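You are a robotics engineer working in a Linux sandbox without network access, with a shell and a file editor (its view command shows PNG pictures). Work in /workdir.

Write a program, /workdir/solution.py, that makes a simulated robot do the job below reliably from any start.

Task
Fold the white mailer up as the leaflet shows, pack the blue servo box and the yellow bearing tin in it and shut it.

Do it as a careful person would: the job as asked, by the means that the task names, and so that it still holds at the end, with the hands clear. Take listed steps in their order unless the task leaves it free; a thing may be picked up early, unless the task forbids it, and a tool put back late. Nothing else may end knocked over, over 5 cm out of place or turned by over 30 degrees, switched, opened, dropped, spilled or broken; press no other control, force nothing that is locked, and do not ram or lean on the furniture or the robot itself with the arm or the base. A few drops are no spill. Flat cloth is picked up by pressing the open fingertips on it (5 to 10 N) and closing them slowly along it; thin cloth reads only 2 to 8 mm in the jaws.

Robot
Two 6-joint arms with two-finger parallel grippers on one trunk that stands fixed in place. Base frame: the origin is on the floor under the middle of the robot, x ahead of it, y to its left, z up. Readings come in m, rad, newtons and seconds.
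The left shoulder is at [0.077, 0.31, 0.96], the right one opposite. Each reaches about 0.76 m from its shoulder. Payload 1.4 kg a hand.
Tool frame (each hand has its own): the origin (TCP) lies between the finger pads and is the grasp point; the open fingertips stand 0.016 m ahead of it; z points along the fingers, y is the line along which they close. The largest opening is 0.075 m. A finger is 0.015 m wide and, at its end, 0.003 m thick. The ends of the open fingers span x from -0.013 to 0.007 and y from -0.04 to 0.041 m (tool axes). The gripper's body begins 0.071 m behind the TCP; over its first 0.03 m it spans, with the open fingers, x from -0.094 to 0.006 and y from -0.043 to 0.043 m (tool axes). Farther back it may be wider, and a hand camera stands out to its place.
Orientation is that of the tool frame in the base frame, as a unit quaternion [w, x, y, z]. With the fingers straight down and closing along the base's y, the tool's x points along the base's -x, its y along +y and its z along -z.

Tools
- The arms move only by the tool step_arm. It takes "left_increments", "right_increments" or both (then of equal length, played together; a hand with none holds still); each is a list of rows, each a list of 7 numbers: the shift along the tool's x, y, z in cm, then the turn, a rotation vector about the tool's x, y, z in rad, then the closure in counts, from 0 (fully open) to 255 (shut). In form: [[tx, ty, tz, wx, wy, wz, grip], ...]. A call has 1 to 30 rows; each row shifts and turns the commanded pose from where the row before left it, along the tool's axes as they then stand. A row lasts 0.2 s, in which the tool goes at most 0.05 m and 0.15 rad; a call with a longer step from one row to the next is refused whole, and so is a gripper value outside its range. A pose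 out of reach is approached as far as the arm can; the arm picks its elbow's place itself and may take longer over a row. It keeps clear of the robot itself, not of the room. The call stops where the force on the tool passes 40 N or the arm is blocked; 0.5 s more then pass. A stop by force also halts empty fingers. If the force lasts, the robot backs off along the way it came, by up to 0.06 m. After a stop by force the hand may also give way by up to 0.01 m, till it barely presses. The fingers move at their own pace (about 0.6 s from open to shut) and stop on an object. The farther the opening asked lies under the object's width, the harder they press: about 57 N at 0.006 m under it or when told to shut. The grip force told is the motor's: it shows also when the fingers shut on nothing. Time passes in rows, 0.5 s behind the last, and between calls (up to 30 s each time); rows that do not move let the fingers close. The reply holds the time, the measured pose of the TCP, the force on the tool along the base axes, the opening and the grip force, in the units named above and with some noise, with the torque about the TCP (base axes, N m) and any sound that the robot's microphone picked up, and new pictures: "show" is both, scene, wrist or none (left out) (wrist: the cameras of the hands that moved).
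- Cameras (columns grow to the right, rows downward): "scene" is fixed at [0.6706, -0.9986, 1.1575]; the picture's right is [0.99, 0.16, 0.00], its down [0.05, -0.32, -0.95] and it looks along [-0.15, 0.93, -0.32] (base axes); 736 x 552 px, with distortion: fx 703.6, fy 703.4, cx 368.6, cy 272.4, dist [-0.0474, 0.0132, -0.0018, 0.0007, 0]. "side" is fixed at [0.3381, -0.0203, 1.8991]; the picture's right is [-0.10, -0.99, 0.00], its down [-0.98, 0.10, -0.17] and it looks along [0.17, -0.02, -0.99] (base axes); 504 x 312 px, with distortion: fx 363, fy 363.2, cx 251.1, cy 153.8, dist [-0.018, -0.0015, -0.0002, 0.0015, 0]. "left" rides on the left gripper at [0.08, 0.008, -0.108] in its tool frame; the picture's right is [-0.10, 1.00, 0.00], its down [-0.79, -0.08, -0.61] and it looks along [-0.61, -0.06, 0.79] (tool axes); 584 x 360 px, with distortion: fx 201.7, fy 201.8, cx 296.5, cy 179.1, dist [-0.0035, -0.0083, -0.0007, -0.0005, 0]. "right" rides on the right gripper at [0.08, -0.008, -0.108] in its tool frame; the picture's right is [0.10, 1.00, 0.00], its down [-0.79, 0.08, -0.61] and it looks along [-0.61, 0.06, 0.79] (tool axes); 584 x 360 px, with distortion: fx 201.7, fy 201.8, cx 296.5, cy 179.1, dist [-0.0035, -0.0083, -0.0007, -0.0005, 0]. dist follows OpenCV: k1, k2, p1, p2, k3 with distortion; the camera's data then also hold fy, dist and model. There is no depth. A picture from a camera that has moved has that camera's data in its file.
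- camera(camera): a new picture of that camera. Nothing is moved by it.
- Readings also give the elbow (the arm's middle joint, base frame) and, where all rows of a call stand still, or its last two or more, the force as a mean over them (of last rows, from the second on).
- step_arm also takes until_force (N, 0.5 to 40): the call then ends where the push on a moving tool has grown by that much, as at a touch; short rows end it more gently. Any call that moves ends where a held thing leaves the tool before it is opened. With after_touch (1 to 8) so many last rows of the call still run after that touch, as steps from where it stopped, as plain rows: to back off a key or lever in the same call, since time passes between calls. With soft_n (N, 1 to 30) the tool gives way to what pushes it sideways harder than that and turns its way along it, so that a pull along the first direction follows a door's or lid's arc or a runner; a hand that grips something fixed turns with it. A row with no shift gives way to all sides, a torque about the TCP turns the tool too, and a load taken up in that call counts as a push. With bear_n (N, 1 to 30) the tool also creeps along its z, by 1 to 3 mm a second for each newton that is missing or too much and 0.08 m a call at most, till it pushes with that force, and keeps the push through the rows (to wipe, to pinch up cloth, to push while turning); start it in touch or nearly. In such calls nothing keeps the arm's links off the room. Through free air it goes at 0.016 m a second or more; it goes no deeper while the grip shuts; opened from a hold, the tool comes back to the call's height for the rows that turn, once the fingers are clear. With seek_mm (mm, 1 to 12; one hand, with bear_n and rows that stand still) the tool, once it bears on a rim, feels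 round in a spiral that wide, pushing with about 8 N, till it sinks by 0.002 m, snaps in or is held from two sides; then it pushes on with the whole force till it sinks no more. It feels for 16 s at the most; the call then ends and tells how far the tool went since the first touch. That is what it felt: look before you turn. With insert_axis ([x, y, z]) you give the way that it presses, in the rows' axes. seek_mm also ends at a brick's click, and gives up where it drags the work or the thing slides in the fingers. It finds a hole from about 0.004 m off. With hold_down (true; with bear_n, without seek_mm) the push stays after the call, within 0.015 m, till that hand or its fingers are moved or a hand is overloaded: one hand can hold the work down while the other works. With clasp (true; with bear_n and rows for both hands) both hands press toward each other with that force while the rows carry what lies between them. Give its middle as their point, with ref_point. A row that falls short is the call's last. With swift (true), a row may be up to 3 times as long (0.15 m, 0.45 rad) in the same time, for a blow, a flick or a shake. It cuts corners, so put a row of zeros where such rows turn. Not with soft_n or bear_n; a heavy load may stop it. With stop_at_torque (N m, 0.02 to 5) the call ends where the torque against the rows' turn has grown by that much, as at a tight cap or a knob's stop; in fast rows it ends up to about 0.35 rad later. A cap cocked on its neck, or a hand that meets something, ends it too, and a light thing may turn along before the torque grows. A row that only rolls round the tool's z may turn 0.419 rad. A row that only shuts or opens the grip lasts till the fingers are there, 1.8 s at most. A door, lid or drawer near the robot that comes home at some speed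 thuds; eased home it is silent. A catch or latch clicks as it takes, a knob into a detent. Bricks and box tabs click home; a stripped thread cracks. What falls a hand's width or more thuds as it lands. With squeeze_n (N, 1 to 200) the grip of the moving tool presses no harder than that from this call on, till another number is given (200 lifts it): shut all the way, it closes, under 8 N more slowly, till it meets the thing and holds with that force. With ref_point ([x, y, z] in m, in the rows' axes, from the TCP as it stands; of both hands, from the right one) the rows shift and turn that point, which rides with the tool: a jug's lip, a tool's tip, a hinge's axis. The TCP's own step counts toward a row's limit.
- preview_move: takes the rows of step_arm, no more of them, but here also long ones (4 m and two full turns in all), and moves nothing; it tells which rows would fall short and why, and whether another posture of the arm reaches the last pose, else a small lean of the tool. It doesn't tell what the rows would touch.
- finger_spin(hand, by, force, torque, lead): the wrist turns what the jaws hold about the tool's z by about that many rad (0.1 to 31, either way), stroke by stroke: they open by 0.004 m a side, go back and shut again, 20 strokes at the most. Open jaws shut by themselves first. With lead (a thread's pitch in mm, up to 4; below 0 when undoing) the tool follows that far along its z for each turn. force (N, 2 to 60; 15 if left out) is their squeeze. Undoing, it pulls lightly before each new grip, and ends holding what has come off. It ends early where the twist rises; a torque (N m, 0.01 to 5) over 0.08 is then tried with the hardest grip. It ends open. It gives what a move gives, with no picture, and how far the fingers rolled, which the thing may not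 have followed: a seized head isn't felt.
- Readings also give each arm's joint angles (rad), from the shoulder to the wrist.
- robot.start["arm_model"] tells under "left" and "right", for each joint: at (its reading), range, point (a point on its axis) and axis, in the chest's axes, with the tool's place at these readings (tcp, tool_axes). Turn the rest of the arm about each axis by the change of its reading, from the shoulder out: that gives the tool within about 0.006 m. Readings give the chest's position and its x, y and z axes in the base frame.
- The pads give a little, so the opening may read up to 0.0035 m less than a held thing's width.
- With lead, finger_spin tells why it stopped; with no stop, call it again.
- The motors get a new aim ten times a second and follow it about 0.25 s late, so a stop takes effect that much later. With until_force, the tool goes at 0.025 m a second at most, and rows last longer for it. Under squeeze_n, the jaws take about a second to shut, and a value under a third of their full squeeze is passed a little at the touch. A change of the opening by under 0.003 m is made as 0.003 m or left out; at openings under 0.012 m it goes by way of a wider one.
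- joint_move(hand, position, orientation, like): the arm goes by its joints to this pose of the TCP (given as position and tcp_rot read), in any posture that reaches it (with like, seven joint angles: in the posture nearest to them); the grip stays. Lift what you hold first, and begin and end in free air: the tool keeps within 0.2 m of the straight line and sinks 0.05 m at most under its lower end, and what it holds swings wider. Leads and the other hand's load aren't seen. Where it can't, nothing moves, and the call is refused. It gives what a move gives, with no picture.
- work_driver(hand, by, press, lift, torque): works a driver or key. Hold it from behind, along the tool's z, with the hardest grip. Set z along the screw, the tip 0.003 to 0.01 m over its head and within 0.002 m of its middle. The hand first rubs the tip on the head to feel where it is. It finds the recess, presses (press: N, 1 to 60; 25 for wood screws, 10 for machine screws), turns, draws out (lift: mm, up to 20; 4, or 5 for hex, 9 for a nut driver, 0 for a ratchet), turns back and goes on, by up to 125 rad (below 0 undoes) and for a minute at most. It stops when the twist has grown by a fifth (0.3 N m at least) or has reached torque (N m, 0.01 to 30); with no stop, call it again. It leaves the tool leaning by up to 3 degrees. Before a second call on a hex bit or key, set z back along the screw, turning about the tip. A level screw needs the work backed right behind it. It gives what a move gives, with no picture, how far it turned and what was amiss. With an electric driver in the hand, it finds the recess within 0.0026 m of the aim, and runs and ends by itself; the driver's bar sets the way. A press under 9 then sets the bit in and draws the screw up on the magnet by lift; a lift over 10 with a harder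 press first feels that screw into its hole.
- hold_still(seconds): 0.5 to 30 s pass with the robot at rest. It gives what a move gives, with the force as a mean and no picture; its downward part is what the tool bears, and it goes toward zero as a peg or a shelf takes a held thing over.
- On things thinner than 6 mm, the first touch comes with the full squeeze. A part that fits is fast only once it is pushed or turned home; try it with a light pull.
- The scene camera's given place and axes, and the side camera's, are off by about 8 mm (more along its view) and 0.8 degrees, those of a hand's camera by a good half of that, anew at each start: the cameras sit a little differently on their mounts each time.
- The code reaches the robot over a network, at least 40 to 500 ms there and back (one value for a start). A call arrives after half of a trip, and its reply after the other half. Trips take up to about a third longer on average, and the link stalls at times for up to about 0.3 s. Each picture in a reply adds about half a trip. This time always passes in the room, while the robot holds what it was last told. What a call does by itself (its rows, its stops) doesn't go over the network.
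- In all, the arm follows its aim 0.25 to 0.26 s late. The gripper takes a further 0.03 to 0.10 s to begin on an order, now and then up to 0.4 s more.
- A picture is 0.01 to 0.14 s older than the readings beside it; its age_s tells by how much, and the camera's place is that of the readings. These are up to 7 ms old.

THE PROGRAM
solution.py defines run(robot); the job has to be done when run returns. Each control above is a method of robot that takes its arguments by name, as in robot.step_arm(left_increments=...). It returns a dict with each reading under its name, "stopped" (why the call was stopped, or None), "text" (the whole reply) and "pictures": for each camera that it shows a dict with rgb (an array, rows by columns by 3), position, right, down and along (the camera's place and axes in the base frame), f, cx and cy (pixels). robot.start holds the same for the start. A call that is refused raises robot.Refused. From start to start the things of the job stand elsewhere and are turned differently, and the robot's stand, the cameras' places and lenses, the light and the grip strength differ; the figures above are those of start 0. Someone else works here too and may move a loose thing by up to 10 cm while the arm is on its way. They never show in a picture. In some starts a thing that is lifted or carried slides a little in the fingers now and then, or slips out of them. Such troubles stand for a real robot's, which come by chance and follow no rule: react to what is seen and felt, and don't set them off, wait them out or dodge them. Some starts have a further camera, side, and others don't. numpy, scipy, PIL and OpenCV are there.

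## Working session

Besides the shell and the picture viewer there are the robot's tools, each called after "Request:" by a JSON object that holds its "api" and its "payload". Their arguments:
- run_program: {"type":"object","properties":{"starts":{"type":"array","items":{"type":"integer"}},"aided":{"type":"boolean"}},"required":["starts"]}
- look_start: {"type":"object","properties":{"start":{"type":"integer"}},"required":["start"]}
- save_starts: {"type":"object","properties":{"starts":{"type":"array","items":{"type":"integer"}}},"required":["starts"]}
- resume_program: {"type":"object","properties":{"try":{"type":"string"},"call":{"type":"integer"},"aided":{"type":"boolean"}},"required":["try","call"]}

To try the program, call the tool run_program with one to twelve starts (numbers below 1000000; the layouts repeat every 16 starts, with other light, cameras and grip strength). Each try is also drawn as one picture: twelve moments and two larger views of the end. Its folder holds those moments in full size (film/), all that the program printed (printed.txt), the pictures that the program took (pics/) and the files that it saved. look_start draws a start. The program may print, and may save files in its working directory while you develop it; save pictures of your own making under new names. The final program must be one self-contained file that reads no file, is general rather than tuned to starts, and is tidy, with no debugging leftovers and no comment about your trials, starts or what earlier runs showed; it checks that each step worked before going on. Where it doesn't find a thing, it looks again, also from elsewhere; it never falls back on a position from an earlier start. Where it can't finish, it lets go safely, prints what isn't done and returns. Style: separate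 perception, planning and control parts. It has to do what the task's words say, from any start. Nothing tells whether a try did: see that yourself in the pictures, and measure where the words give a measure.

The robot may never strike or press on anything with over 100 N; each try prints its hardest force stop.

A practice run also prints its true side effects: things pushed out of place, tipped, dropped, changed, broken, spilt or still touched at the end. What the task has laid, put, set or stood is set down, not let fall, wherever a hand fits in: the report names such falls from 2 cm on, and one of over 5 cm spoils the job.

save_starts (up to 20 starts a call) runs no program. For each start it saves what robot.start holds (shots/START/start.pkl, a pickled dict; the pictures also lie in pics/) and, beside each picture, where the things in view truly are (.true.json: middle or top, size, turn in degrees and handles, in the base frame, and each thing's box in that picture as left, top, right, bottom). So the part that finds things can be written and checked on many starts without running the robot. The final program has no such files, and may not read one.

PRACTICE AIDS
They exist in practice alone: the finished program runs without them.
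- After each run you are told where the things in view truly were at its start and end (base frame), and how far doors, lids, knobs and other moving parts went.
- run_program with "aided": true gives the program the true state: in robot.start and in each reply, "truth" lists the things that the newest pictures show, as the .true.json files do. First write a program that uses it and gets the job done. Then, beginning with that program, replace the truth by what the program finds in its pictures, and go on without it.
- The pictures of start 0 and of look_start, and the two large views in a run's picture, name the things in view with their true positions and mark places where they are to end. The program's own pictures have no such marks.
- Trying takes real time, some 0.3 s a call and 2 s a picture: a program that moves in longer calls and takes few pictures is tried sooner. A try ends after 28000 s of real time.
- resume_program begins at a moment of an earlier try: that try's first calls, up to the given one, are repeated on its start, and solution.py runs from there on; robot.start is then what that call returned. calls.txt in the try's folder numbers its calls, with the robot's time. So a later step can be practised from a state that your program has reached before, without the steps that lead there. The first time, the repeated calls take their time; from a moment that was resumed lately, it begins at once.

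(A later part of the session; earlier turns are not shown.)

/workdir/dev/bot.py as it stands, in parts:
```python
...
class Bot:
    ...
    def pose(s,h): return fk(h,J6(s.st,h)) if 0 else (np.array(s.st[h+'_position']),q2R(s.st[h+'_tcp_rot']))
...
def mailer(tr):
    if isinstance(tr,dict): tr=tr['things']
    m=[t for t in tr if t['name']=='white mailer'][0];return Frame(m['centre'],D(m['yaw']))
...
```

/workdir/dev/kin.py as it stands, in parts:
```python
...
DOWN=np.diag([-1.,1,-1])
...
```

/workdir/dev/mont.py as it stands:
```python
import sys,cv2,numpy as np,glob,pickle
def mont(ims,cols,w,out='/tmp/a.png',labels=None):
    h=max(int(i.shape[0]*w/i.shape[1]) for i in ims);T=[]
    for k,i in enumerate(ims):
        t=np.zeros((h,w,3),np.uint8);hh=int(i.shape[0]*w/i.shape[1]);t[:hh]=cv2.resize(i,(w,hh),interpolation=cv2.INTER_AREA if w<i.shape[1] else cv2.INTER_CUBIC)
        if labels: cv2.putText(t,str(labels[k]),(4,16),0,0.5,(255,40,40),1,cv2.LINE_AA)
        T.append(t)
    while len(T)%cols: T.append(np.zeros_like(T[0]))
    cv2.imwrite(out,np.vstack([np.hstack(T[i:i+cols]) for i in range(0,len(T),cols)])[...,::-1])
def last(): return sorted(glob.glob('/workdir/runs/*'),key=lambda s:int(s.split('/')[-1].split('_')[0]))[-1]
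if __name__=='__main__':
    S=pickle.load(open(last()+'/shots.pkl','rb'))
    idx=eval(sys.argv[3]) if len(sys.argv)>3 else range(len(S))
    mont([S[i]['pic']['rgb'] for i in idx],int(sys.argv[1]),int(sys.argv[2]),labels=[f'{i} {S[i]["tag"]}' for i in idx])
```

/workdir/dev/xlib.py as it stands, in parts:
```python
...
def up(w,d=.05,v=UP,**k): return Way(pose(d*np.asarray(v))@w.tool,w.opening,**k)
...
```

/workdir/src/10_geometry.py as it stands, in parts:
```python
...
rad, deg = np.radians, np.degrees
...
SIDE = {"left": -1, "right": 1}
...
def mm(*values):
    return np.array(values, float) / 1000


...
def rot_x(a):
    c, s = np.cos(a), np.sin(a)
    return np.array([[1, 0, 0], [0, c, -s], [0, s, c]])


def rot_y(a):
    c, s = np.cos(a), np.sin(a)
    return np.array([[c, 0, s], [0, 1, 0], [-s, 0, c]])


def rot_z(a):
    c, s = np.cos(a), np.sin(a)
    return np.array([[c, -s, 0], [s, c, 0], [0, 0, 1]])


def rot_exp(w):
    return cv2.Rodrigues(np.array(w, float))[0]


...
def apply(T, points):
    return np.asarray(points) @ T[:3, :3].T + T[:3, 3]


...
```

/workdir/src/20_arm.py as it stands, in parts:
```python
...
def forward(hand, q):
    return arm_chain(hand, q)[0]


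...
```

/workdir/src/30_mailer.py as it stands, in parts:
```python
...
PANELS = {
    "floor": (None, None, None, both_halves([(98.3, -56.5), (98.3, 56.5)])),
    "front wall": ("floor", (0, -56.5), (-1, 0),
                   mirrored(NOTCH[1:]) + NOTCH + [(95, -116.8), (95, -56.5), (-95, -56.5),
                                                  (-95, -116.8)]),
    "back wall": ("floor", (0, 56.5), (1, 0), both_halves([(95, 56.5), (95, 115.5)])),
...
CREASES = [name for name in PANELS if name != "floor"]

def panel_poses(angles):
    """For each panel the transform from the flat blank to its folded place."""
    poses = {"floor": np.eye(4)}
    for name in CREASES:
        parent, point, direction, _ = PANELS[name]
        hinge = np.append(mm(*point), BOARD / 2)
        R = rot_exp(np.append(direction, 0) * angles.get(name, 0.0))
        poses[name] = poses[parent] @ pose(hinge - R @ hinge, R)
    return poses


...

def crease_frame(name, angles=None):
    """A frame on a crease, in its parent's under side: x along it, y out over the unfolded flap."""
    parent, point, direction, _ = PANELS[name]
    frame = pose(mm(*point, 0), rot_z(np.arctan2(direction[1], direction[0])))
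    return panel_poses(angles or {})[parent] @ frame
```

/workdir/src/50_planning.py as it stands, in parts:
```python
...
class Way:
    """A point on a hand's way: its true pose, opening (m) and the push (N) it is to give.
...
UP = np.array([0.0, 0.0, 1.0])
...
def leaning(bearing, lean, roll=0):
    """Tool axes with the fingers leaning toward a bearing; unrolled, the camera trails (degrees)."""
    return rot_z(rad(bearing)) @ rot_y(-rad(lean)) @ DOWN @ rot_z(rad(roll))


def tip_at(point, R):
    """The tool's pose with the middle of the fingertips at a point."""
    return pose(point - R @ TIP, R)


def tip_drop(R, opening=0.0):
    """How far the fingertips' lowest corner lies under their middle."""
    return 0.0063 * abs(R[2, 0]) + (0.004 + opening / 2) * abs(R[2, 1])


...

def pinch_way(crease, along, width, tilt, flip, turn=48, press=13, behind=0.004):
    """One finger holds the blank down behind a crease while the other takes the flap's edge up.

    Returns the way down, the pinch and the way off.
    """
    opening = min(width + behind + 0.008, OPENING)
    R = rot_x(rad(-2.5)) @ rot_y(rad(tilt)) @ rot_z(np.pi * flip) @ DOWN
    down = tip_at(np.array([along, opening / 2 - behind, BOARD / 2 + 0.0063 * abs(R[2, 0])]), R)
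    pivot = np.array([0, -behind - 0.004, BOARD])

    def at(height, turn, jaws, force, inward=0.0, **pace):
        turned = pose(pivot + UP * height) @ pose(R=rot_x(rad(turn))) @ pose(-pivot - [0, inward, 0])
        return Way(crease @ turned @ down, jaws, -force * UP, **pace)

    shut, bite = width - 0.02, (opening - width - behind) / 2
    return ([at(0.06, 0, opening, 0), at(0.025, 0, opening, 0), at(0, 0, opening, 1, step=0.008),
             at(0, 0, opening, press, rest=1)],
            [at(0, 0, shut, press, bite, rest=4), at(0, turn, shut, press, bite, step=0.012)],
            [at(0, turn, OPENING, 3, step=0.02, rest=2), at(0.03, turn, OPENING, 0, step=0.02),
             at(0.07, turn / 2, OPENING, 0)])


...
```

```bash
cd /workdir; awk '/^def main\(sp\)/{p=1} p' runs/032_start2/solution.py; cat > /tmp/i.py <<'E'
import json,glob
for k in range(16):
    T={}
    for f in glob.glob(f'/workdir/shots/{k}/pics/*.true.json'):
        d=json.load(open(f));d=d['things'] if isinstance(d,dict) else d
        T.update({x['name']:x for x in d})
    print(k,[(n[:9],[round(v,3) for v in t['centre'][:2]],t.get('yaw')) for n,t in T.items() if 'mailer ' not in n and 'centre' in t])
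    if k==0: print({n:t for n,t in T.items() if 'mailer ' not in n},T['white mailer left wall top'] if 'white mailer left wall top' in T else '')
E
python3 /tmp/i.py; cat runs/026_start2/log.txt | head -20; cat runs/026_start2/calls.txt | tail -5; cat dev/leaf.py
```

```text
def main(sp):
    hands,name,S=begin(sp)
    lift(hands,'right','right wall top',0,.0655);hands.move({'right':park_pose('right')})
    for h,n,al,wd in(('left','left wall top',0,.0655),('left','front wall',.05,.06),('left','left lid wing',.178,.0505)):
        lift(hands,h,n,al,wd)
    hands.move({h:park_pose(h)})
    hands.look('scene');note(angles(sp))
    checkpoint(hands,'scored',B=truthB(hands))
0 [('white mai', [0.485, -0.023], -117.0), ('blue serv', [0.505, 0.303], -156.0), ('yellow be', [0.582, -0.377], -38.0)]
{'white mailer': {'name': 'white mailer', 'centre': [0.485, -0.023, 0.741], 'size': [0.196, 0.113, 0.003], 'yaw': -117.0, 'tilt': 0, 'foot_top_z': [0.74, 0.743], 'box': [64, 152, 157, 208]}, 'blue servo box': {'name': 'blue servo box', 'centre': [0.505, 0.303, 0.75], 'size': [0.075, 0.046, 0.02], 'yaw': -156.0, 'tilt': 0, 'foot_top_z': [0.74, 0.76], 'box': [246, 175, 260, 201]}, 'yellow bearing tin': {'name': 'yellow bearing tin', 'centre': [0.582, -0.377, 0.748], 'size': [0.049, 0.049, 0.016], 'yaw': -38.0, 'tilt': 0, 'foot_top_z': [0.74, 0.756], 'box': [15, 206, 39, 222]}} 
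1 [('white mai', [0.379, -0.068], -93.0), ('blue serv', [0.455, 0.297], -53.0), ('yellow be', [0.441, -0.378], 55.0)]
2 [('white mai', [0.41, 0.05], -77.0), ('blue serv', [0.467, 0.336], -33.0), ('yellow be', [0.488, -0.346], 44.0)]
3 [('white mai', [0.394, -0.128], 23.0), ('blue serv', [0.42, 0.22], -29.0), ('yellow be', [0.482, -0.361], 75.0)]
4 [('white mai', [0.366, -0.091], -116.0), ('blue serv', [0.496, 0.329], 176.0), ('yellow be', [0.397, -0.339], -10.0)]
5 [('white mai', [0.458, -0.053], -25.0), ('blue serv', [0.44, 0.354], 57.0), ('yellow be', [0.436, -0.272], -144.0)]
6 [('white mai', [0.469, -0.124], -41.0), ('blue serv', [0.477, 0.207], -158.0), ('yellow be', [0.441, -0.332], -179.0)]
7 [('white mai', [0.298, 0.017], -63.0), ('blue serv', [0.414, 0.326], 143.0), ('yellow be', [0.373, -0.312], 22.0)]
8 [('white mai', [0.4, -0.18], -121.0), ('blue serv', [0.332, 0.249], 61.0), ('yellow be', [0.332, -0.467], 70.0)]
9 [('white mai', [0.394, -0.123], -55.0), ('blue serv', [0.507, 0.205], 125.0), ('yellow be', [0.493, -0.389], -43.0)]
10 [('white mai', [0.431, -0.095], -58.0), ('blue serv', [0.555, 0.224], 175.0), ('yellow be', [0.467, -0.39], -28.0)]
11 [('white mai', [0.434, -0.181], -91.0), ('blue serv', [0.511, 0.228], -123.0), ('yellow be', [0.492, -0.456], 34.0)]
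12 [('white mai', [0.427, 0.054], -139.0), ('blue serv', [0.4, 0.32], 137.0), ('yellow be', [0.501, -0.326], 18.0)]
13 [('white mai', [0.317, -0.038], -121.0), ('blue serv', [0.408, 0.28], 88.0), ('yellow be', [0.461, -0.342], 95.0)]
14 [('white mai', [0.395, -0.116], -108.0), ('blue serv', [0.403, 0.227], 86.0), ('yellow be', [0.445, -0.33], -106.0)]
15 [('white mai', [0.341, -0.129], -76.0), ('blue serv', [0.376, 0.259], -104.0), ('yellow be', [0.43, -0.411], -126.0)]
resumed /workdir/runs/008_start2/ck_survey.pkl 0.0004
cage l[-162.6  -73.5    1.3] w0/41 F[0 0 7] r[162.4  69.2  -0. ] w0/42 F[-2  6  6]  @410,50,-77
cage l[-151.   -63.5    1.8] w0/41 F[-3 -1  2] r[158.5  67.    0.5] w0/41 F[2 7 1]  @414,46,-77
cage l[-154.4  -62.6    1.4] w0/41 F[-2 -3  3] r[145.2  69.3   1.2] w0/42 F[-2  3  1]  @400,7,-117
wanted [392.   4.] -119 got  @399,8,-118
Traceback (most recent call last):
  File "solution.py", line 758, in run
    try: main(sp)
         ~~~~^^^^
  File "solution.py", line 799, in main
    cage(hands,truthB(hands),on_table(.41,-.03,rad(-65)),{'left':(-154,62),'right':(154,-62)},press=1.2)
    ~~~~^^^^^^^^^^^^^^^^^^^^^^^^^^^^^^^^^^^^^^^^^^^^^^^^^^^^^^^^^^^^^^^^^^^^^^^^^^^^^^^^^^^^^^^^^^^^^^^^
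  File "solution.py", line 793, in cage
    hands.move({h:ways[h][k] for h in HANDS})
    ~~~~~~~~~~^^^^^^^^^^^^^^^^^^^^^^^^^^^^^^^
  File "solution.py", line 631, in move
    raise Unfinished(f"the {hand} hand cannot reach {np.round(point.tool[:3, 3], 3)}")
<run_path>.Unfinished: the left hand cannot reach [0.528 0.111 0.816]

calls 44 real 19
40 96.8 s hold_still
41 101.8 s step_arm
42 103.2 s step_arm
43 107.8 s step_arm
44 109.4 s step_arm
import pickle,cv2,numpy as np
out=[]
for s,q in((7,[(1834-1470,447-368),(1960+10-1470,462-368),(1902-1470,641-368),(1795-1470,555-368)]),(4,[(309,436-368),(440,450-368),(386,582-368),(267,534-368)])):
    im=pickle.load(open(f'shots/{s}/start.pkl','rb'))['pictures']['scene']['rgb']
    q=np.float32(q)*736/490
    H=cv2.getPerspectiveTransform(q,np.float32([(20,20),(920,20),(920,880),(20,880)]))
    out.append(cv2.warpPerspective(im,H,(940,900),flags=cv2.INTER_CUBIC))
cv2.imwrite('/tmp/a.png',np.hstack(out)[...,::-1])
```

```bash
cd /workdir; cat > /tmp/m.py <<'E'
import sys;sys.path.insert(0,'/workdir/dev')
from mont import *
ims=[cv2.imread(f'/workdir/shots/{k}/pics/'+[f for f in __import__('os').listdir(f'/workdir/shots/{k}/pics') if f.endswith('side.png')][0])[...,::-1] for k in range(16)]
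mont(ims,4,400,labels=range(16))
E
python3 /tmp/m.py
```

```text
(no output)
```

View /tmp/a.png

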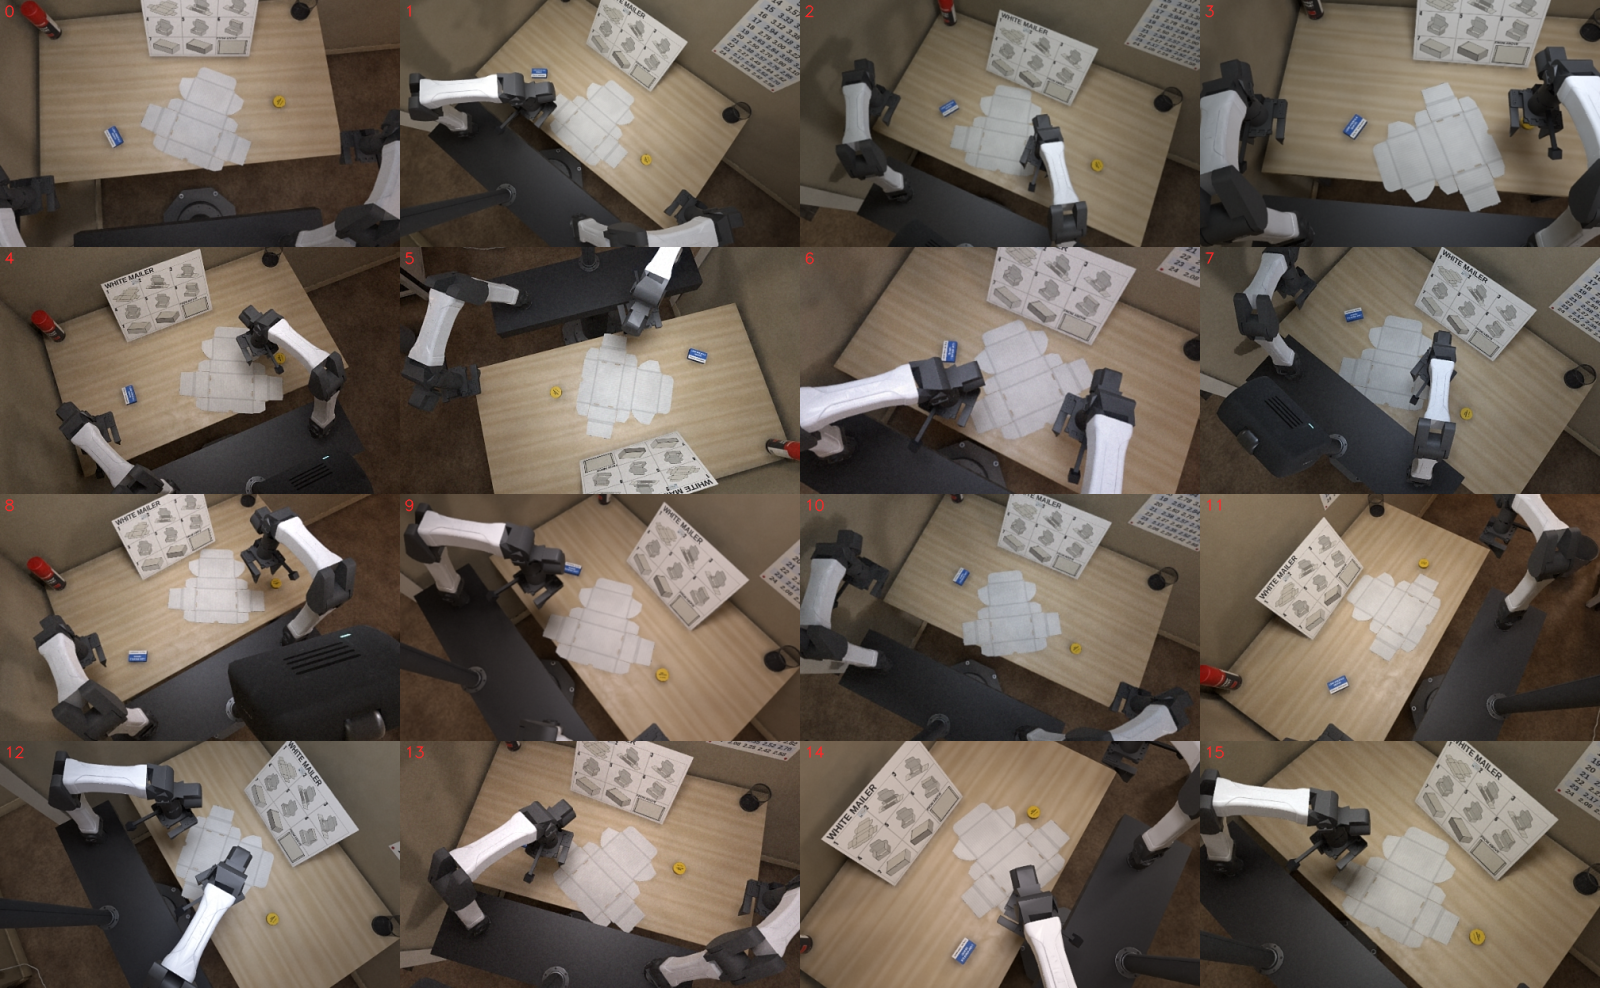

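```bash
cd /workdir; mkdir -p dev/old; cp -r src dev/old/src; cp dev/xlib.py dev/harness.py dev/design.py dev/old/; mv dev/d[0-9].py dev/t[0-9].py dev/bot.py dev/cam.py dev/flat.py dev/geo.py dev/k0.py dev/kin.py dev/leaf.py dev/summ.py dev/old/
python3 - <<'E'
import re
p='src/30_mailer.py';s=open(p).read()
s=s.replace('''def panel_poses(angles):
    """For each panel the transform from the flat blank to its folded place."""''','''def panel_poses(angles):
    """For each panel the transform from the flat blank to its place at these angles (degrees)."""''')
s=s.replace("R = rot_exp(np.append(direction, 0) * angles.get(name, 0.0))","R = rot_exp(np.append(direction, 0) * rad(angles.get(name, 0.0)))")
s=s[:s.index("\n\n\n\ndef crease_frame")]+'''

def crease_frame(name, angles):
    """A frame on a crease, in its parent's under side: x along it, y out over the unfolded flap."""
    parent, point, direction, _ = PANELS[name]
    frame = pose(mm(*point, 0), rot_z(np.arctan2(direction[1], direction[0])))
    return panel_poses(angles)[parent] @ frame


class Mailer:
    """The mailer's place on the table, and each crease's angle in degrees."""

    def __init__(self, place, angles=None):
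        self.place = place
        self.angles = {**dict.fromkeys(CREASES, 0.0), **(angles or {})}

    def folded(self, angles):
        return Mailer(self.place, {**self.angles, **angles})


'''
open(p,'w').write(s)
p='src/50_planning.py';s=open(p).read()
s=s[:s.index("def pinch_way")]
open(p,'w').write(s)
E
cat > src/55_folds.py <<'E'
class Layout:
    """A frame on the mailer in which ways are laid out, in mm, degrees and newtons.

    Ways are written for the left hand and the mailer's left side; the right hand takes
    their mirror image.
    """

    def __init__(self, mailer, hand, frame=np.eye(4)):
        self.mailer, self.hand, self.frame = mailer, hand, frame

    def angle(self, crease):
        return self.mailer.angles[crease if crease in PANELS else f"{self.hand} {crease}"]

    def crease(self, name):
        walls = {wall: self.angle(wall) for wall in ("front wall", "back wall")}
        return crease_frame(name if name in PANELS else f"left {name}", walls)

    def within(self, frame):
        return Layout(self.mailer, self.hand, self.frame @ frame)

    def way(self, tip, R, gap=0, push=(0, 0, 0), step=12, rest=0):
        flip = -SIDE[self.hand]
        frame = self.mailer.place @ np.diag([flip, 1, 1, 1]) @ self.frame
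        tool = frame @ tip_at(mm(*tip), R) @ np.diag([1, flip, 1, 1])
        return Way(tool, gap / 1000, frame[:3, :3] @ push, step / 1000, rest)

    def behind(self, crease, along, radius, angle, off, R, push=0, inward=0, sideways=0, **pace):
        """Shut fingertips behind a flap that stands at an angle, pushing it on round its crease."""
        frame, turn = self.crease(crease), rot_x(rad(angle))
        tip = 1000 * apply(frame, mm(along, 0, 1.5) + turn @ mm(0, radius, -off))
        return self.way(tip, R, 0, frame[:3, :3] @ turn @ [sideways, -inward, push], **pace)


FREE = 1000 * Way.FREE


def polar(radius, angle):
    return radius * np.array([np.cos(rad(angle)), np.sin(rad(angle))])


def seconds(time):
    """The rows that a rest of this length takes."""
    return int(5 * time)


def ready_way(at):
    """Beside the mailer and above its walls, with the hand's camera on it."""
    return at.way((-190, -25, 140), leaning(0, 42, -90), step=FREE, rest=2)


def hold_way(at, x, y, R, force):
    """A shut hand comes down on a flat panel and presses it to the table; and its way off."""
    def tip(height, push=0, **pace):
        return at.way((x, y, 3 + height + 1000 * tip_drop(R)), R, push=(0, 0, -push), **pace)

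    return ([tip(95, step=FREE), tip(25, step=25), tip(0, 1, step=8), tip(0, force, rest=1)],
            [tip(0, 1), tip(12, step=8), tip(95, step=25)])


HOLDS = {"beside the lid's swing": (-70, -5, leaning(30, 38, 90), 14),
         "on the side flap": (-145, -20, leaning(8, 33, -90), 15),
         "behind the front wall's swing": (-35, 20, leaning(15, 35, 25), 18),
         "on the floor": (-35, 10, leaning(15, 30, 25), 18)}

# The flaps that are bent up first, so that a finger gets under them: the crease that the
# inner finger stays behind, the place along it, the flap's width there, the crease that gives.
SCORES = {"side": ("wall top", 0, 65.5, "inner wall"),
          "front": ("front wall", 50, 60, "front wall"),
          "wing": ("lid wing", 178, 50.5, "lid wing")}


def score_way(at, flap, tilt, flip):
    """One finger holds the blank down behind a crease while the other takes the flap's edge up.

    Returns the way there and up, and the way off.
    """
    crease, along, width, _ = SCORES[flap]
    at = at.within(at.crease(crease))
    R = rot_y(rad(tilt)) @ rot_z(np.pi * flip) @ DOWN
    wide, low, edge = min(width + 9.5, 75), 6.3 * abs(R[2, 0]), width - 6

    def outer(y, z, turn, push=(0, 0), **pace):
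        turn = rot_x(rad(turn))
        return at.way([along, y, z] + turn @ [0, -wide / 2, low], turn @ R, wide, (0, *push), **pace)

    def inner(turn, gap, press, z=0, **pace):
        turn = rot_x(rad(turn))
        tip = [along, edge - wide - 4, 3 + z] + turn @ [0, wide / 2 + 4, low]
        return at.way(tip, turn @ R, gap, (0, 0, -press), **pace)

    return ([outer(width + 10, 60, -8, step=FREE), outer(width + 10, 25, -8, step=25),
             outer(width + 10, 0, -8, (0, -1.5), step=8, rest=2),
             outer(edge, 0, -8, (-1.2, -1.2), step=4, rest=3),
             outer(edge, 0, -2.3, (-0.5, -3), step=4), inner(-1.5, wide, 18, rest=2),
             inner(-1.5, width - 20, 18, rest=7),
             *[inner(turn, width - 20, 18, step=7) for turn in (3, 7, 12)],
             inner(48, width - 20, 18, rest=seconds(3))],
            [inner(48, 75, 3, step=20, rest=2), inner(48, 75, 0, z=30, step=20),
             inner(24, 75, 0, z=70, step=FREE)])


def behind_lid(at, angle, along=-60, off=8, lean=60, push=1.2, **more):
    R = leaning(10 - 10 * min(angle / 60, 1), lean, -85)
    return at.behind("back wall", along, 124, angle, off, R, push, **more)


def lid_lift_way(at):
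    """A finger slips under the raised wing and on under the lid, and tips lid and back wall up."""
    R = leaning(10, 52, -85)
    return [at.way((-190, 120, 120), R, step=FREE), at.way((-165, 180, 70), R, step=FREE),
            at.way((-160, 180, 30), R, step=20), at.way((-155, 180, 10), R, step=8, rest=3),
            at.way((-102, 180, 10), R, push=(1, 0, 0), step=8),
            behind_lid(at, 12, -98, 0, 56, sideways=1), behind_lid(at, 30, -96, 0, 65, sideways=1),
            behind_lid(at, 46, -96, 0, 68, sideways=1, rest=seconds(2.5)),
            behind_lid(at, 25, -100, 0, 65, 0), behind_lid(at, 7, -105, 0, 58, 0),
            behind_lid(at, 7, -65, 0, 58, 0, sideways=0.5),
            behind_lid(at, 20, off=6, lean=68), behind_lid(at, 45, lean=70), behind_lid(at, 70, lean=65),
            behind_lid(at, 90), behind_lid(at, 108, rest=seconds(2.5)),
            *lid_leave_way(at, (90, 70, 48))]


def lid_leave_way(at, angles):
    return [*[behind_lid(at, angle, push=0, step=25) for angle in angles],
            behind_lid(at, angles[-1], -170, push=0, step=25)]


def back_wall_way(at):
    """The back wall is led over by the lid, then pressed well past upright, as it springs back."""
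    start = min(at.angle("back wall") - 12, 70)

    def on_wall(angle, radius, push, inward=0, **pace):
        along, *slant = (np.interp(radius, (47, 70, 90, 105), values) for values in
                         ((-30, -40, -50, -55), (-25, -18, -10, -5), (33, 40, 48, 54), (10, -17, -45, -65)))
        return at.behind("back wall", along, radius, angle, 7, leaning(*slant), push, inward, **pace)

    return [behind_lid(at, start, -170, push=0, step=FREE), behind_lid(at, start, push=0, step=25),
            *[behind_lid(at, angle) for angle in (70, 90, 110, 125)], behind_lid(at, 138, rest=2),
            on_wall(138, 105, 1.3, 0.8), on_wall(138, 90, 1.5, 1), on_wall(138, 70, 2, 1.3),
            on_wall(138, 47, 3, 1.8, rest=2), on_wall(146, 47, 8), on_wall(153, 47, 14, rest=seconds(4)),
            on_wall(140, 47, 3), on_wall(135, 70, 1, -0.5), on_wall(132, 105, 0.8, -0.5),
            *lid_leave_way(at, (125, 105, 85, 70))]


def raised(way, height, **pace):
    return Way(pose(mm(0, 0, height)) @ way.tool, way.opening, **pace)


def front_wall_way(at):
    """The front wall is pushed well past upright, as it springs back."""
    R, now = leaning(28, 42, 20), at.angle("front wall")

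    def on_wall(angle, radius, off, push=0, **pace):
        return at.behind("front wall", 40, radius, angle, off, R, push, **pace)

    under = [on_wall(12, 74, 8, rest=2), on_wall(23, 55, 14, 0.5)] if now < 45 else [on_wall(now - 22, 54, 12)]
    rise = [on_wall(angle, radius, off, push) for angle, radius, off, push in (
        (38, 52, 13, 1.5), (55, 50, 10, 2), (75, 49, 7, 2.3), (95, 48, 7, 2.4), (115, 48, 7, 2.4),
        (132, 47, 7, 2.4), (146, 47, 7, 8)) if angle > now - 10]
    back = [on_wall(angle, 49, 7, step=25) for angle in (110, 80, 66)]
    return [raised(under[0], 85), raised(under[0], 20, step=0.025), *under, *rise,
            on_wall(153, 47, 7, 14, rest=seconds(3.5)), on_wall(138, 48, 7, 2), *back,
            raised(back[-1], 65, step=0.025)]


def ear_way(at, ear):
    """An ear is pushed round toward its wall, as it springs back."""
    def on_ear(angle, push=0, **pace):
        if ear == "front ear":
            return at.behind(ear, -92, 40, angle, 8, leaning(np.interp(angle, (0, 100), (20, 0)), 40), push, **pace)
        R = leaning(np.interp(angle, (0, 40, 70, 100), (0, 25, 40, 45)), np.interp(angle, (40, 125), (50, 58)), -88)
        return at.behind(ear, 92, 42, angle, 8, R, push, **pace)

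    first = at.angle(ear) - 24
    angles = np.linspace(first, 152, int((152 - first) / 25) + 2)
    sweep = [on_ear(angle, np.interp(angle, (first, first + 20, 125, 152), (0, 0.7, 0.8, 2.5))) for angle in angles]
    sweep[-1].rest = seconds(2.5)
    back = [on_ear(angle, step=25) for angle in (110, 65)]
    if ear == "front ear":
        return [raised(sweep[0], 65), *sweep, *back, raised(back[-1], 60, step=0.025)]
    outward = at.way((-1, 0, 0), DOWN).tool[:3, 3] - at.way((0, 0, 0), DOWN).tool[:3, 3]
    beside = Way(pose(45 * outward) @ sweep[0].tool, 0, step=0.025)
    return [at.way((-170, 0, 95), leaning(0, 45, -60), step=FREE), raised(beside, 30), beside, *sweep, *back,
            at.way((-170, -5, 95), leaning(20, 45, -70), step=25)]


def side_jaws(at, middle, lean, gap, push=(0, 0), along=-15, tilt=22, step=8, rest=0):
    """Jaws that close across a side wall; places are (outward, upward) from its lowest crease."""
    R = rot_x(rad(-lean)) @ rot_y(rad(-tilt)) @ DOWN
    return at.within(at.crease("outer wall")).way((along, *middle), R, gap, (0, *push), step, rest)


def upper_finger(at, tip, lean, gap, push=(0, 0), **more):
    return side_jaws(at, tip + polar(gap / 2, -lean), lean, gap, push, **more)


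def ridge(outer):
    """The outer wall's upper crease at this angle of the wall."""
    return polar(59, outer) + [0, 1.5]


def side_lift_way(at):
    """A finger slips under the raised inner wall and bends the outer wall's crease."""
    return [side_jaws(at, (145, 70), 50, 0, tilt=0, step=FREE), side_jaws(at, (142, 28), 50, 0, tilt=0, step=25),
            side_jaws(at, (138, 9), 50, 0, tilt=0), side_jaws(at, (105, 9), 50, 0, (-0.5, 0), tilt=0),
            *[side_jaws(at, polar(103, angle) + [0, 1.5], 55, 0, polar(0.8, angle + 90), tilt=angle / 4, step=15)
              for angle in (20, 40)],
            upper_finger(at, polar(100, 60), 55, 15, polar(0.8, 150), tilt=13),
            upper_finger(at, polar(100, 85), 55, 35, polar(0.8, 170), tilt=18, rest=4),
            upper_finger(at, polar(100, 60), 55, 30, step=20), upper_finger(at, polar(88, 40), 55, 20, step=20),
            upper_finger(at, polar(150, 35), 45, 10, step=20)]


def ridge_crease_way(at):
    """The jaws take the inner wall at its root and bend the crease above the outer wall.

    Returns the way to the grip, the bending, and the way off.
    """
    def jaws(middle, lean, gap, press=0, **pace):
        return side_jaws(at, middle, lean, gap, (0, -press), along=-33, tilt=11, **pace)

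    def astride(outer, bearing, depth, gap, **pace):
        return jaws(ridge(outer) - polar(depth, bearing), 90 - bearing, gap, **pace)

    outer = at.angle("outer wall")
    return ([astride(outer, outer + 22, -78, 40, step=FREE), astride(outer, outer + 22, 9, 40, step=12, rest=2),
             jaws((55, 19), 25, 32), jaws((57, 8), 16, 24, 2), jaws((57, 6), 16, 24, 6, rest=3),
             jaws((57, 4), 16, 0, 8, rest=6)],
            [jaws((57, 4), 2, 0, 6, rest=1), jaws((57, 4), -12, 0, 6, rest=seconds(2))],
            [astride(8, 103, -3, 35, rest=2), astride(15, 100, -80, 35, step=20)])


def round_side(at, angles, low, high, push=(0, 0), room=(0, 0), **pace):
    """One finger behind the outer wall, low mm up it, and one behind the inner wall, high mm up it."""
    outer, top, inner = np.cumsum(angles)
    below = polar(low, outer) + [0, 1.5] + polar(2 + room[0], outer - 90)
    above = ridge(outer) + polar(6.9, top) + polar(high, inner) + polar(2 + room[1], inner - 90)
    span = below - above
    return upper_finger(at, above, min(deg(np.arctan2(-span[1], span[0])), 57), min(np.hypot(*span), 72), push, **pace)


def side_raise_way(at):
    """The outer wall goes up, with the inner wall leaning in from its top."""
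    return [upper_finger(at, (85, 115), 50, 30, step=FREE), round_side(at, (22, 58, 10), 50, 45, room=(10, 15), step=20, rest=1),
            round_side(at, (35, 58, 12), 46, 42, (-0.3, 0)), round_side(at, (50, 58, 12), 42, 42, (-0.5, 0), (0, 2)),
            round_side(at, (65, 58, 12), 42, 45, (-0.8, 0), (0, 6)), round_side(at, (80, 58, 12), 42, 45, (-1, 0), (0, 8))]


def side_roll_way(at):
    """The inner wall is rolled over the ears and down."""
    return [round_side(at, (90, 60, 12), 42, 45, (-2, 0), (0, 8), rest=2),
            round_side(at, (90, 75, 22), 42, 45, (-2, -0.5), rest=2), round_side(at, (90, 80, 40), 38, 42, (-2, -1), rest=2),
            round_side(at, (90, 80, 62), 28, 45, (-1, -1), rest=2), round_side(at, (90, 78, 78), 14, 48, (0, -1), rest=2),
            side_jaws(at, (-8, 12), 0, 28, (0, -1), rest=1)]


def side_lock_strokes(at):
    """The double wall is squeezed flat, then stroked down in a light grip till its tabs click home."""
    def jaws(z, gap, press=0, **pace):
        return side_jaws(at, (-3.5, z), 0, gap, (0, -press), **pace)

    return [([jaws(12, 0, 1, rest=7)], 200), ([jaws(12, 15, rest=1), jaws(26, 15, rest=2)], 200),
            ([jaws(26, 0, rest=9)], 7), ([jaws(18, 0, 5, step=4), jaws(10, 0, 8, step=4, rest=2)], 7)]


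def side_hold_way(at):
    """A hand grips a finished side wall and presses it to the table; and its way off."""
    def jaws(z, gap, press=0, **pace):
        return side_jaws(at, (-3.5, z), 0, gap, (0, -press), **pace)

    return ([jaws(95, 45, step=FREE), jaws(25, 45, step=12), jaws(25, 0, rest=3), jaws(25, 0, 12)],
            [jaws(23, 45, rest=3), side_jaws(at, (-8, 95), 0, 45, step=20)])


def ear_hold_way(at):
    """The open jaws press on a side's two ears and draw them together, which sets the walls upright.

    Returns the way on, the drawing together, and the way off.
    """
    def jaws(z, gap, press=0, **pace):
        return at.way((-96, 0, z), leaning(0, 38, 180), gap, (0, 0, -press), **pace)

    return ([jaws(130, 72, step=FREE), jaws(85, 72, step=25), jaws(63, 72, 1, step=8), jaws(62, 72, 6, rest=1)],
            [jaws(z, gap, 12, rest=1) for z, gap in ((61, 60), (57, 48), (52, 36), (49, 24))],
            [jaws(56, 44, 2, rest=1), jaws(81, 60, step=10), jaws(130, 60, step=25)])


def on_lid(at, angle=0):
    """A frame on the lid's hinge, with z up the lid and y out of its back."""
    return at.within(pose(mm(0, 56.5, 60.5), rot_x(rad(angle))))


def lid_jaws(at, x, y, gap, push=(0, 0, 0), **pace):
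    """Jaws that close across the upright lid from its side: the front finger x mm out from the wing's crease."""
    return on_lid(at).way((-87.3 - x, y + gap / 2, 60), leaning(0, 60, 180), gap, push, **pace)


def lid_hold_way(at):
    """A hand grips the upright lid over its wing; and its way off."""
    return ([lid_jaws(at, 110, -22, 44, step=FREE), lid_jaws(at, -25, -22, 44, step=15), lid_jaws(at, -25, 0, 0, rest=4)],
            [lid_jaws(at, -25, -30, 44, rest=2), lid_jaws(at, 40, -30, 44, step=20), lid_jaws(at, 100, -20, 44, step=FREE)])


def tuck_crease_way(at):
    """The jaws take the tuck flap from the side and bend it forward."""
    def jaws(angle, x, gap, radius=14, step=15, rest=0):
        frame = on_lid(at).within(pose(mm(0, 0, 109.8), rot_x(rad(angle))))
        return frame.way((-x, 0, radius), leaning(0, 60, 0), gap, step=step, rest=rest)

    return [jaws(0, 190, 40, 40, FREE), jaws(0, 110, 40, 30, 20), jaws(0, 52, 40), jaws(0, 52, 0, rest=5),
            jaws(25, 52, 0), jaws(50, 52, 0), jaws(75, 52, 0, rest=4), jaws(45, 52, 0), jaws(42, 52, 30, rest=2),
            jaws(42, 120, 30, 40, 20), jaws(30, 180, 30, 40, FREE)]


def wing_way(at):
    """The front finger folds a wing against the lid, where the jaws then hold it; and the way off."""
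    return ([lid_jaws(at, 100, 22, 16, step=FREE), lid_jaws(at, 38, 22, 16, rest=1),
             lid_jaws(at, 38, 0, 20, (0, -2, 0)), lid_jaws(at, 30, -18, 34, (0, -2, 0)),
             lid_jaws(at, 12, -32, 44, (1.5, -1, 0), rest=2), lid_jaws(at, -10, -36, 48), lid_jaws(at, -28, -30, 42, rest=2),
             lid_jaws(at, -42, -20, 30), lid_jaws(at, -42, -3, 0, rest=seconds(2))],
            [lid_jaws(at, -42, -30, 36), lid_jaws(at, -30, -62, 75, rest=1), lid_jaws(at, 30, -62, 75, step=20),
             lid_jaws(at, 100, -50, 75, step=FREE)])


def over_lid(slant):
    return rot_x(rad(slant)) @ rot_y(rad(-60)) @ DOWN


def wedge(at, lid, tuck, press=0, forward=0, x=52, radius=31, slant=-28, extra=0, **pace):
    """One finger behind the lid and one on the tuck flap, over the crease between them."""
    on_tuck = [0, 109.8] + polar(radius, 90 + tuck) + polar(1.5, tuck)
    across = polar(1, slant)
    gap = max((1.5 - on_tuck[0]) / across[0], 16) + extra
    way = on_lid(at, lid).way((-x, *(on_tuck + across * gap / 2)), over_lid(slant), gap, (0, -forward, 0), **pace)
    way.push -= press * UP
    return way


def tuck_way(at):
    """The jaws come down over the lid's top and fold the tuck flap in between them."""
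    return [at.way((-200, 30, 170), leaning(0, 40, -90), step=FREE),
            wedge(at, 0, -5, x=150, radius=36, slant=-10, extra=8, step=FREE),
            wedge(at, 0, -5, radius=36, slant=-10, extra=8, rest=2),
            wedge(at, 0, 45, 1, 1, extra=6, rest=2), wedge(at, 0, 70, 3, 1, extra=6, rest=2),
            wedge(at, 0, 90, 4, extra=6, rest=2), wedge(at, 0, 110, 5, rest=2)]


def lid_press(at, lid, slant, gap, press=0, x=52, height=0, **pace):
    """The rear finger on the lid's back, with the other one clear of the front wall."""
    finger = 1000 * apply(on_lid(at, lid).frame, mm(-x, 4, 82)) + [0, 0, height]
    return at.way(finger - [0, *polar(gap / 2, slant)], over_lid(slant), gap, (0, 0, -press), **pace)


def shut_way(at):
    """The lid swings down with the tuck flap held in, and is pressed home."""
    return [*[wedge(at, lid, 113, press, forward, rest=2) for lid, press, forward in (
                (8, 7, 1.5), (16, 5, 1), (28, 3, 0.5), (40, 2, 0.3), (52, 1.5, 0), (60, 1.3, 0), (68, 1.3, 0))],
            *[lid_press(at, *values, rest=2) for values in (
                (70, 20, 40, 1.5), (72, 5, 55, 1.5), (80, 3, 55, 2), (90, 3, 55, 3), (90, 3, 55, 8))],
            lid_press(at, 90, 3, 55, height=20), lid_press(at, 90, 3, 55, x=100, height=70, step=FREE)]


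E
cat dev/old/src/70_survey.py >/dev/null; ls runs/008_start2 runs/009_start2; cat runs/008_start2/log.txt | head -20; tail -3 runs/008_start2/calls.txt
```

```text
runs/008_start2:
calls.txt
ck_survey.pkl
film
film.png
log.txt
pics
printed.txt
shots.pkl
solution.py

runs/009_start2:
calls.txt
film
film.png
log.txt
pics
printed.txt
shots.pkl
solution.py
friction left [0.24 0.51 0.23 0.07 0.27 0.29] [0.13 0.4  0.71 0.45 0.21 0.17]
friction right [0.2  0.99 0.51 0.45 0.43 0.38] [0.1  0.36 0.59 0.39 0.14 0.15]
misfits [2.7 1.5 1.6 2.6 3.5 2.6 2.9 2.2 3.3 2.5 2.9 2.4 2.6 2.5 2.9 1.8]
world shift [-11.6  -4.8] -1.1
CHECKPOINT survey call 40
[-8.3 -0.3 13.9]
hold [-14.3  -3.9   3.6] [-1.3, 1.0, 9.7]
--- vert
above [233.5  -0.    9.8] [0.6, -0.3, 1.4]  @410,50,-77
settled [233.5  -0.    9.8] [0.6, -0.3, 1.4]  @410,50,-77
down [233.8  -2.2  -0.6] [-2.7, -1.3, 3.1]  @410,50,-77
224 [232.2  -1.   -0.3] [-2.3, -2.7, 2.6]  @410,50,-77
218 [228.5  -0.9  -0.6] [-3.3, -4.0, 2.7]  @410,50,-77
212 [224.5  -1.1  -0.3] [-2.3, -3.8, 3.2]  @410,50,-77
206 [221.7  -1.   -0.3] [-2.2, -4.8, 2.8]  @410,50,-77
(206, 3) [221.8  -0.9   3.8] [-0.4, -3.4, -1.2] ROW=1 @410,50,-77
(206, 8) [221.5  -1.2   6. ] [1.4, -2.6, -1.9] RIW=1 ROW=2 RWT=1 @410,50,-77
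(203, 15) [220.7  -0.9  12.8] [0.8, -3.8, -1.5] RIW=3 ROW=3 RWT=3 @410,50,-77
(198, 25) [218.4  -0.9  23.9] [2.1, -2.9, -0.6] RIW=5 ROW=6 RWT=5 @410,50,-77
(185, 35) [213.1  -0.5  36.4] [0.5, -5.1, -0.4] RIW=11 ROW=6 RWT=11 @410,50,-77
105 179.2 s step_arm
106 179.3 s camera
107 180.8 s step_arm
```

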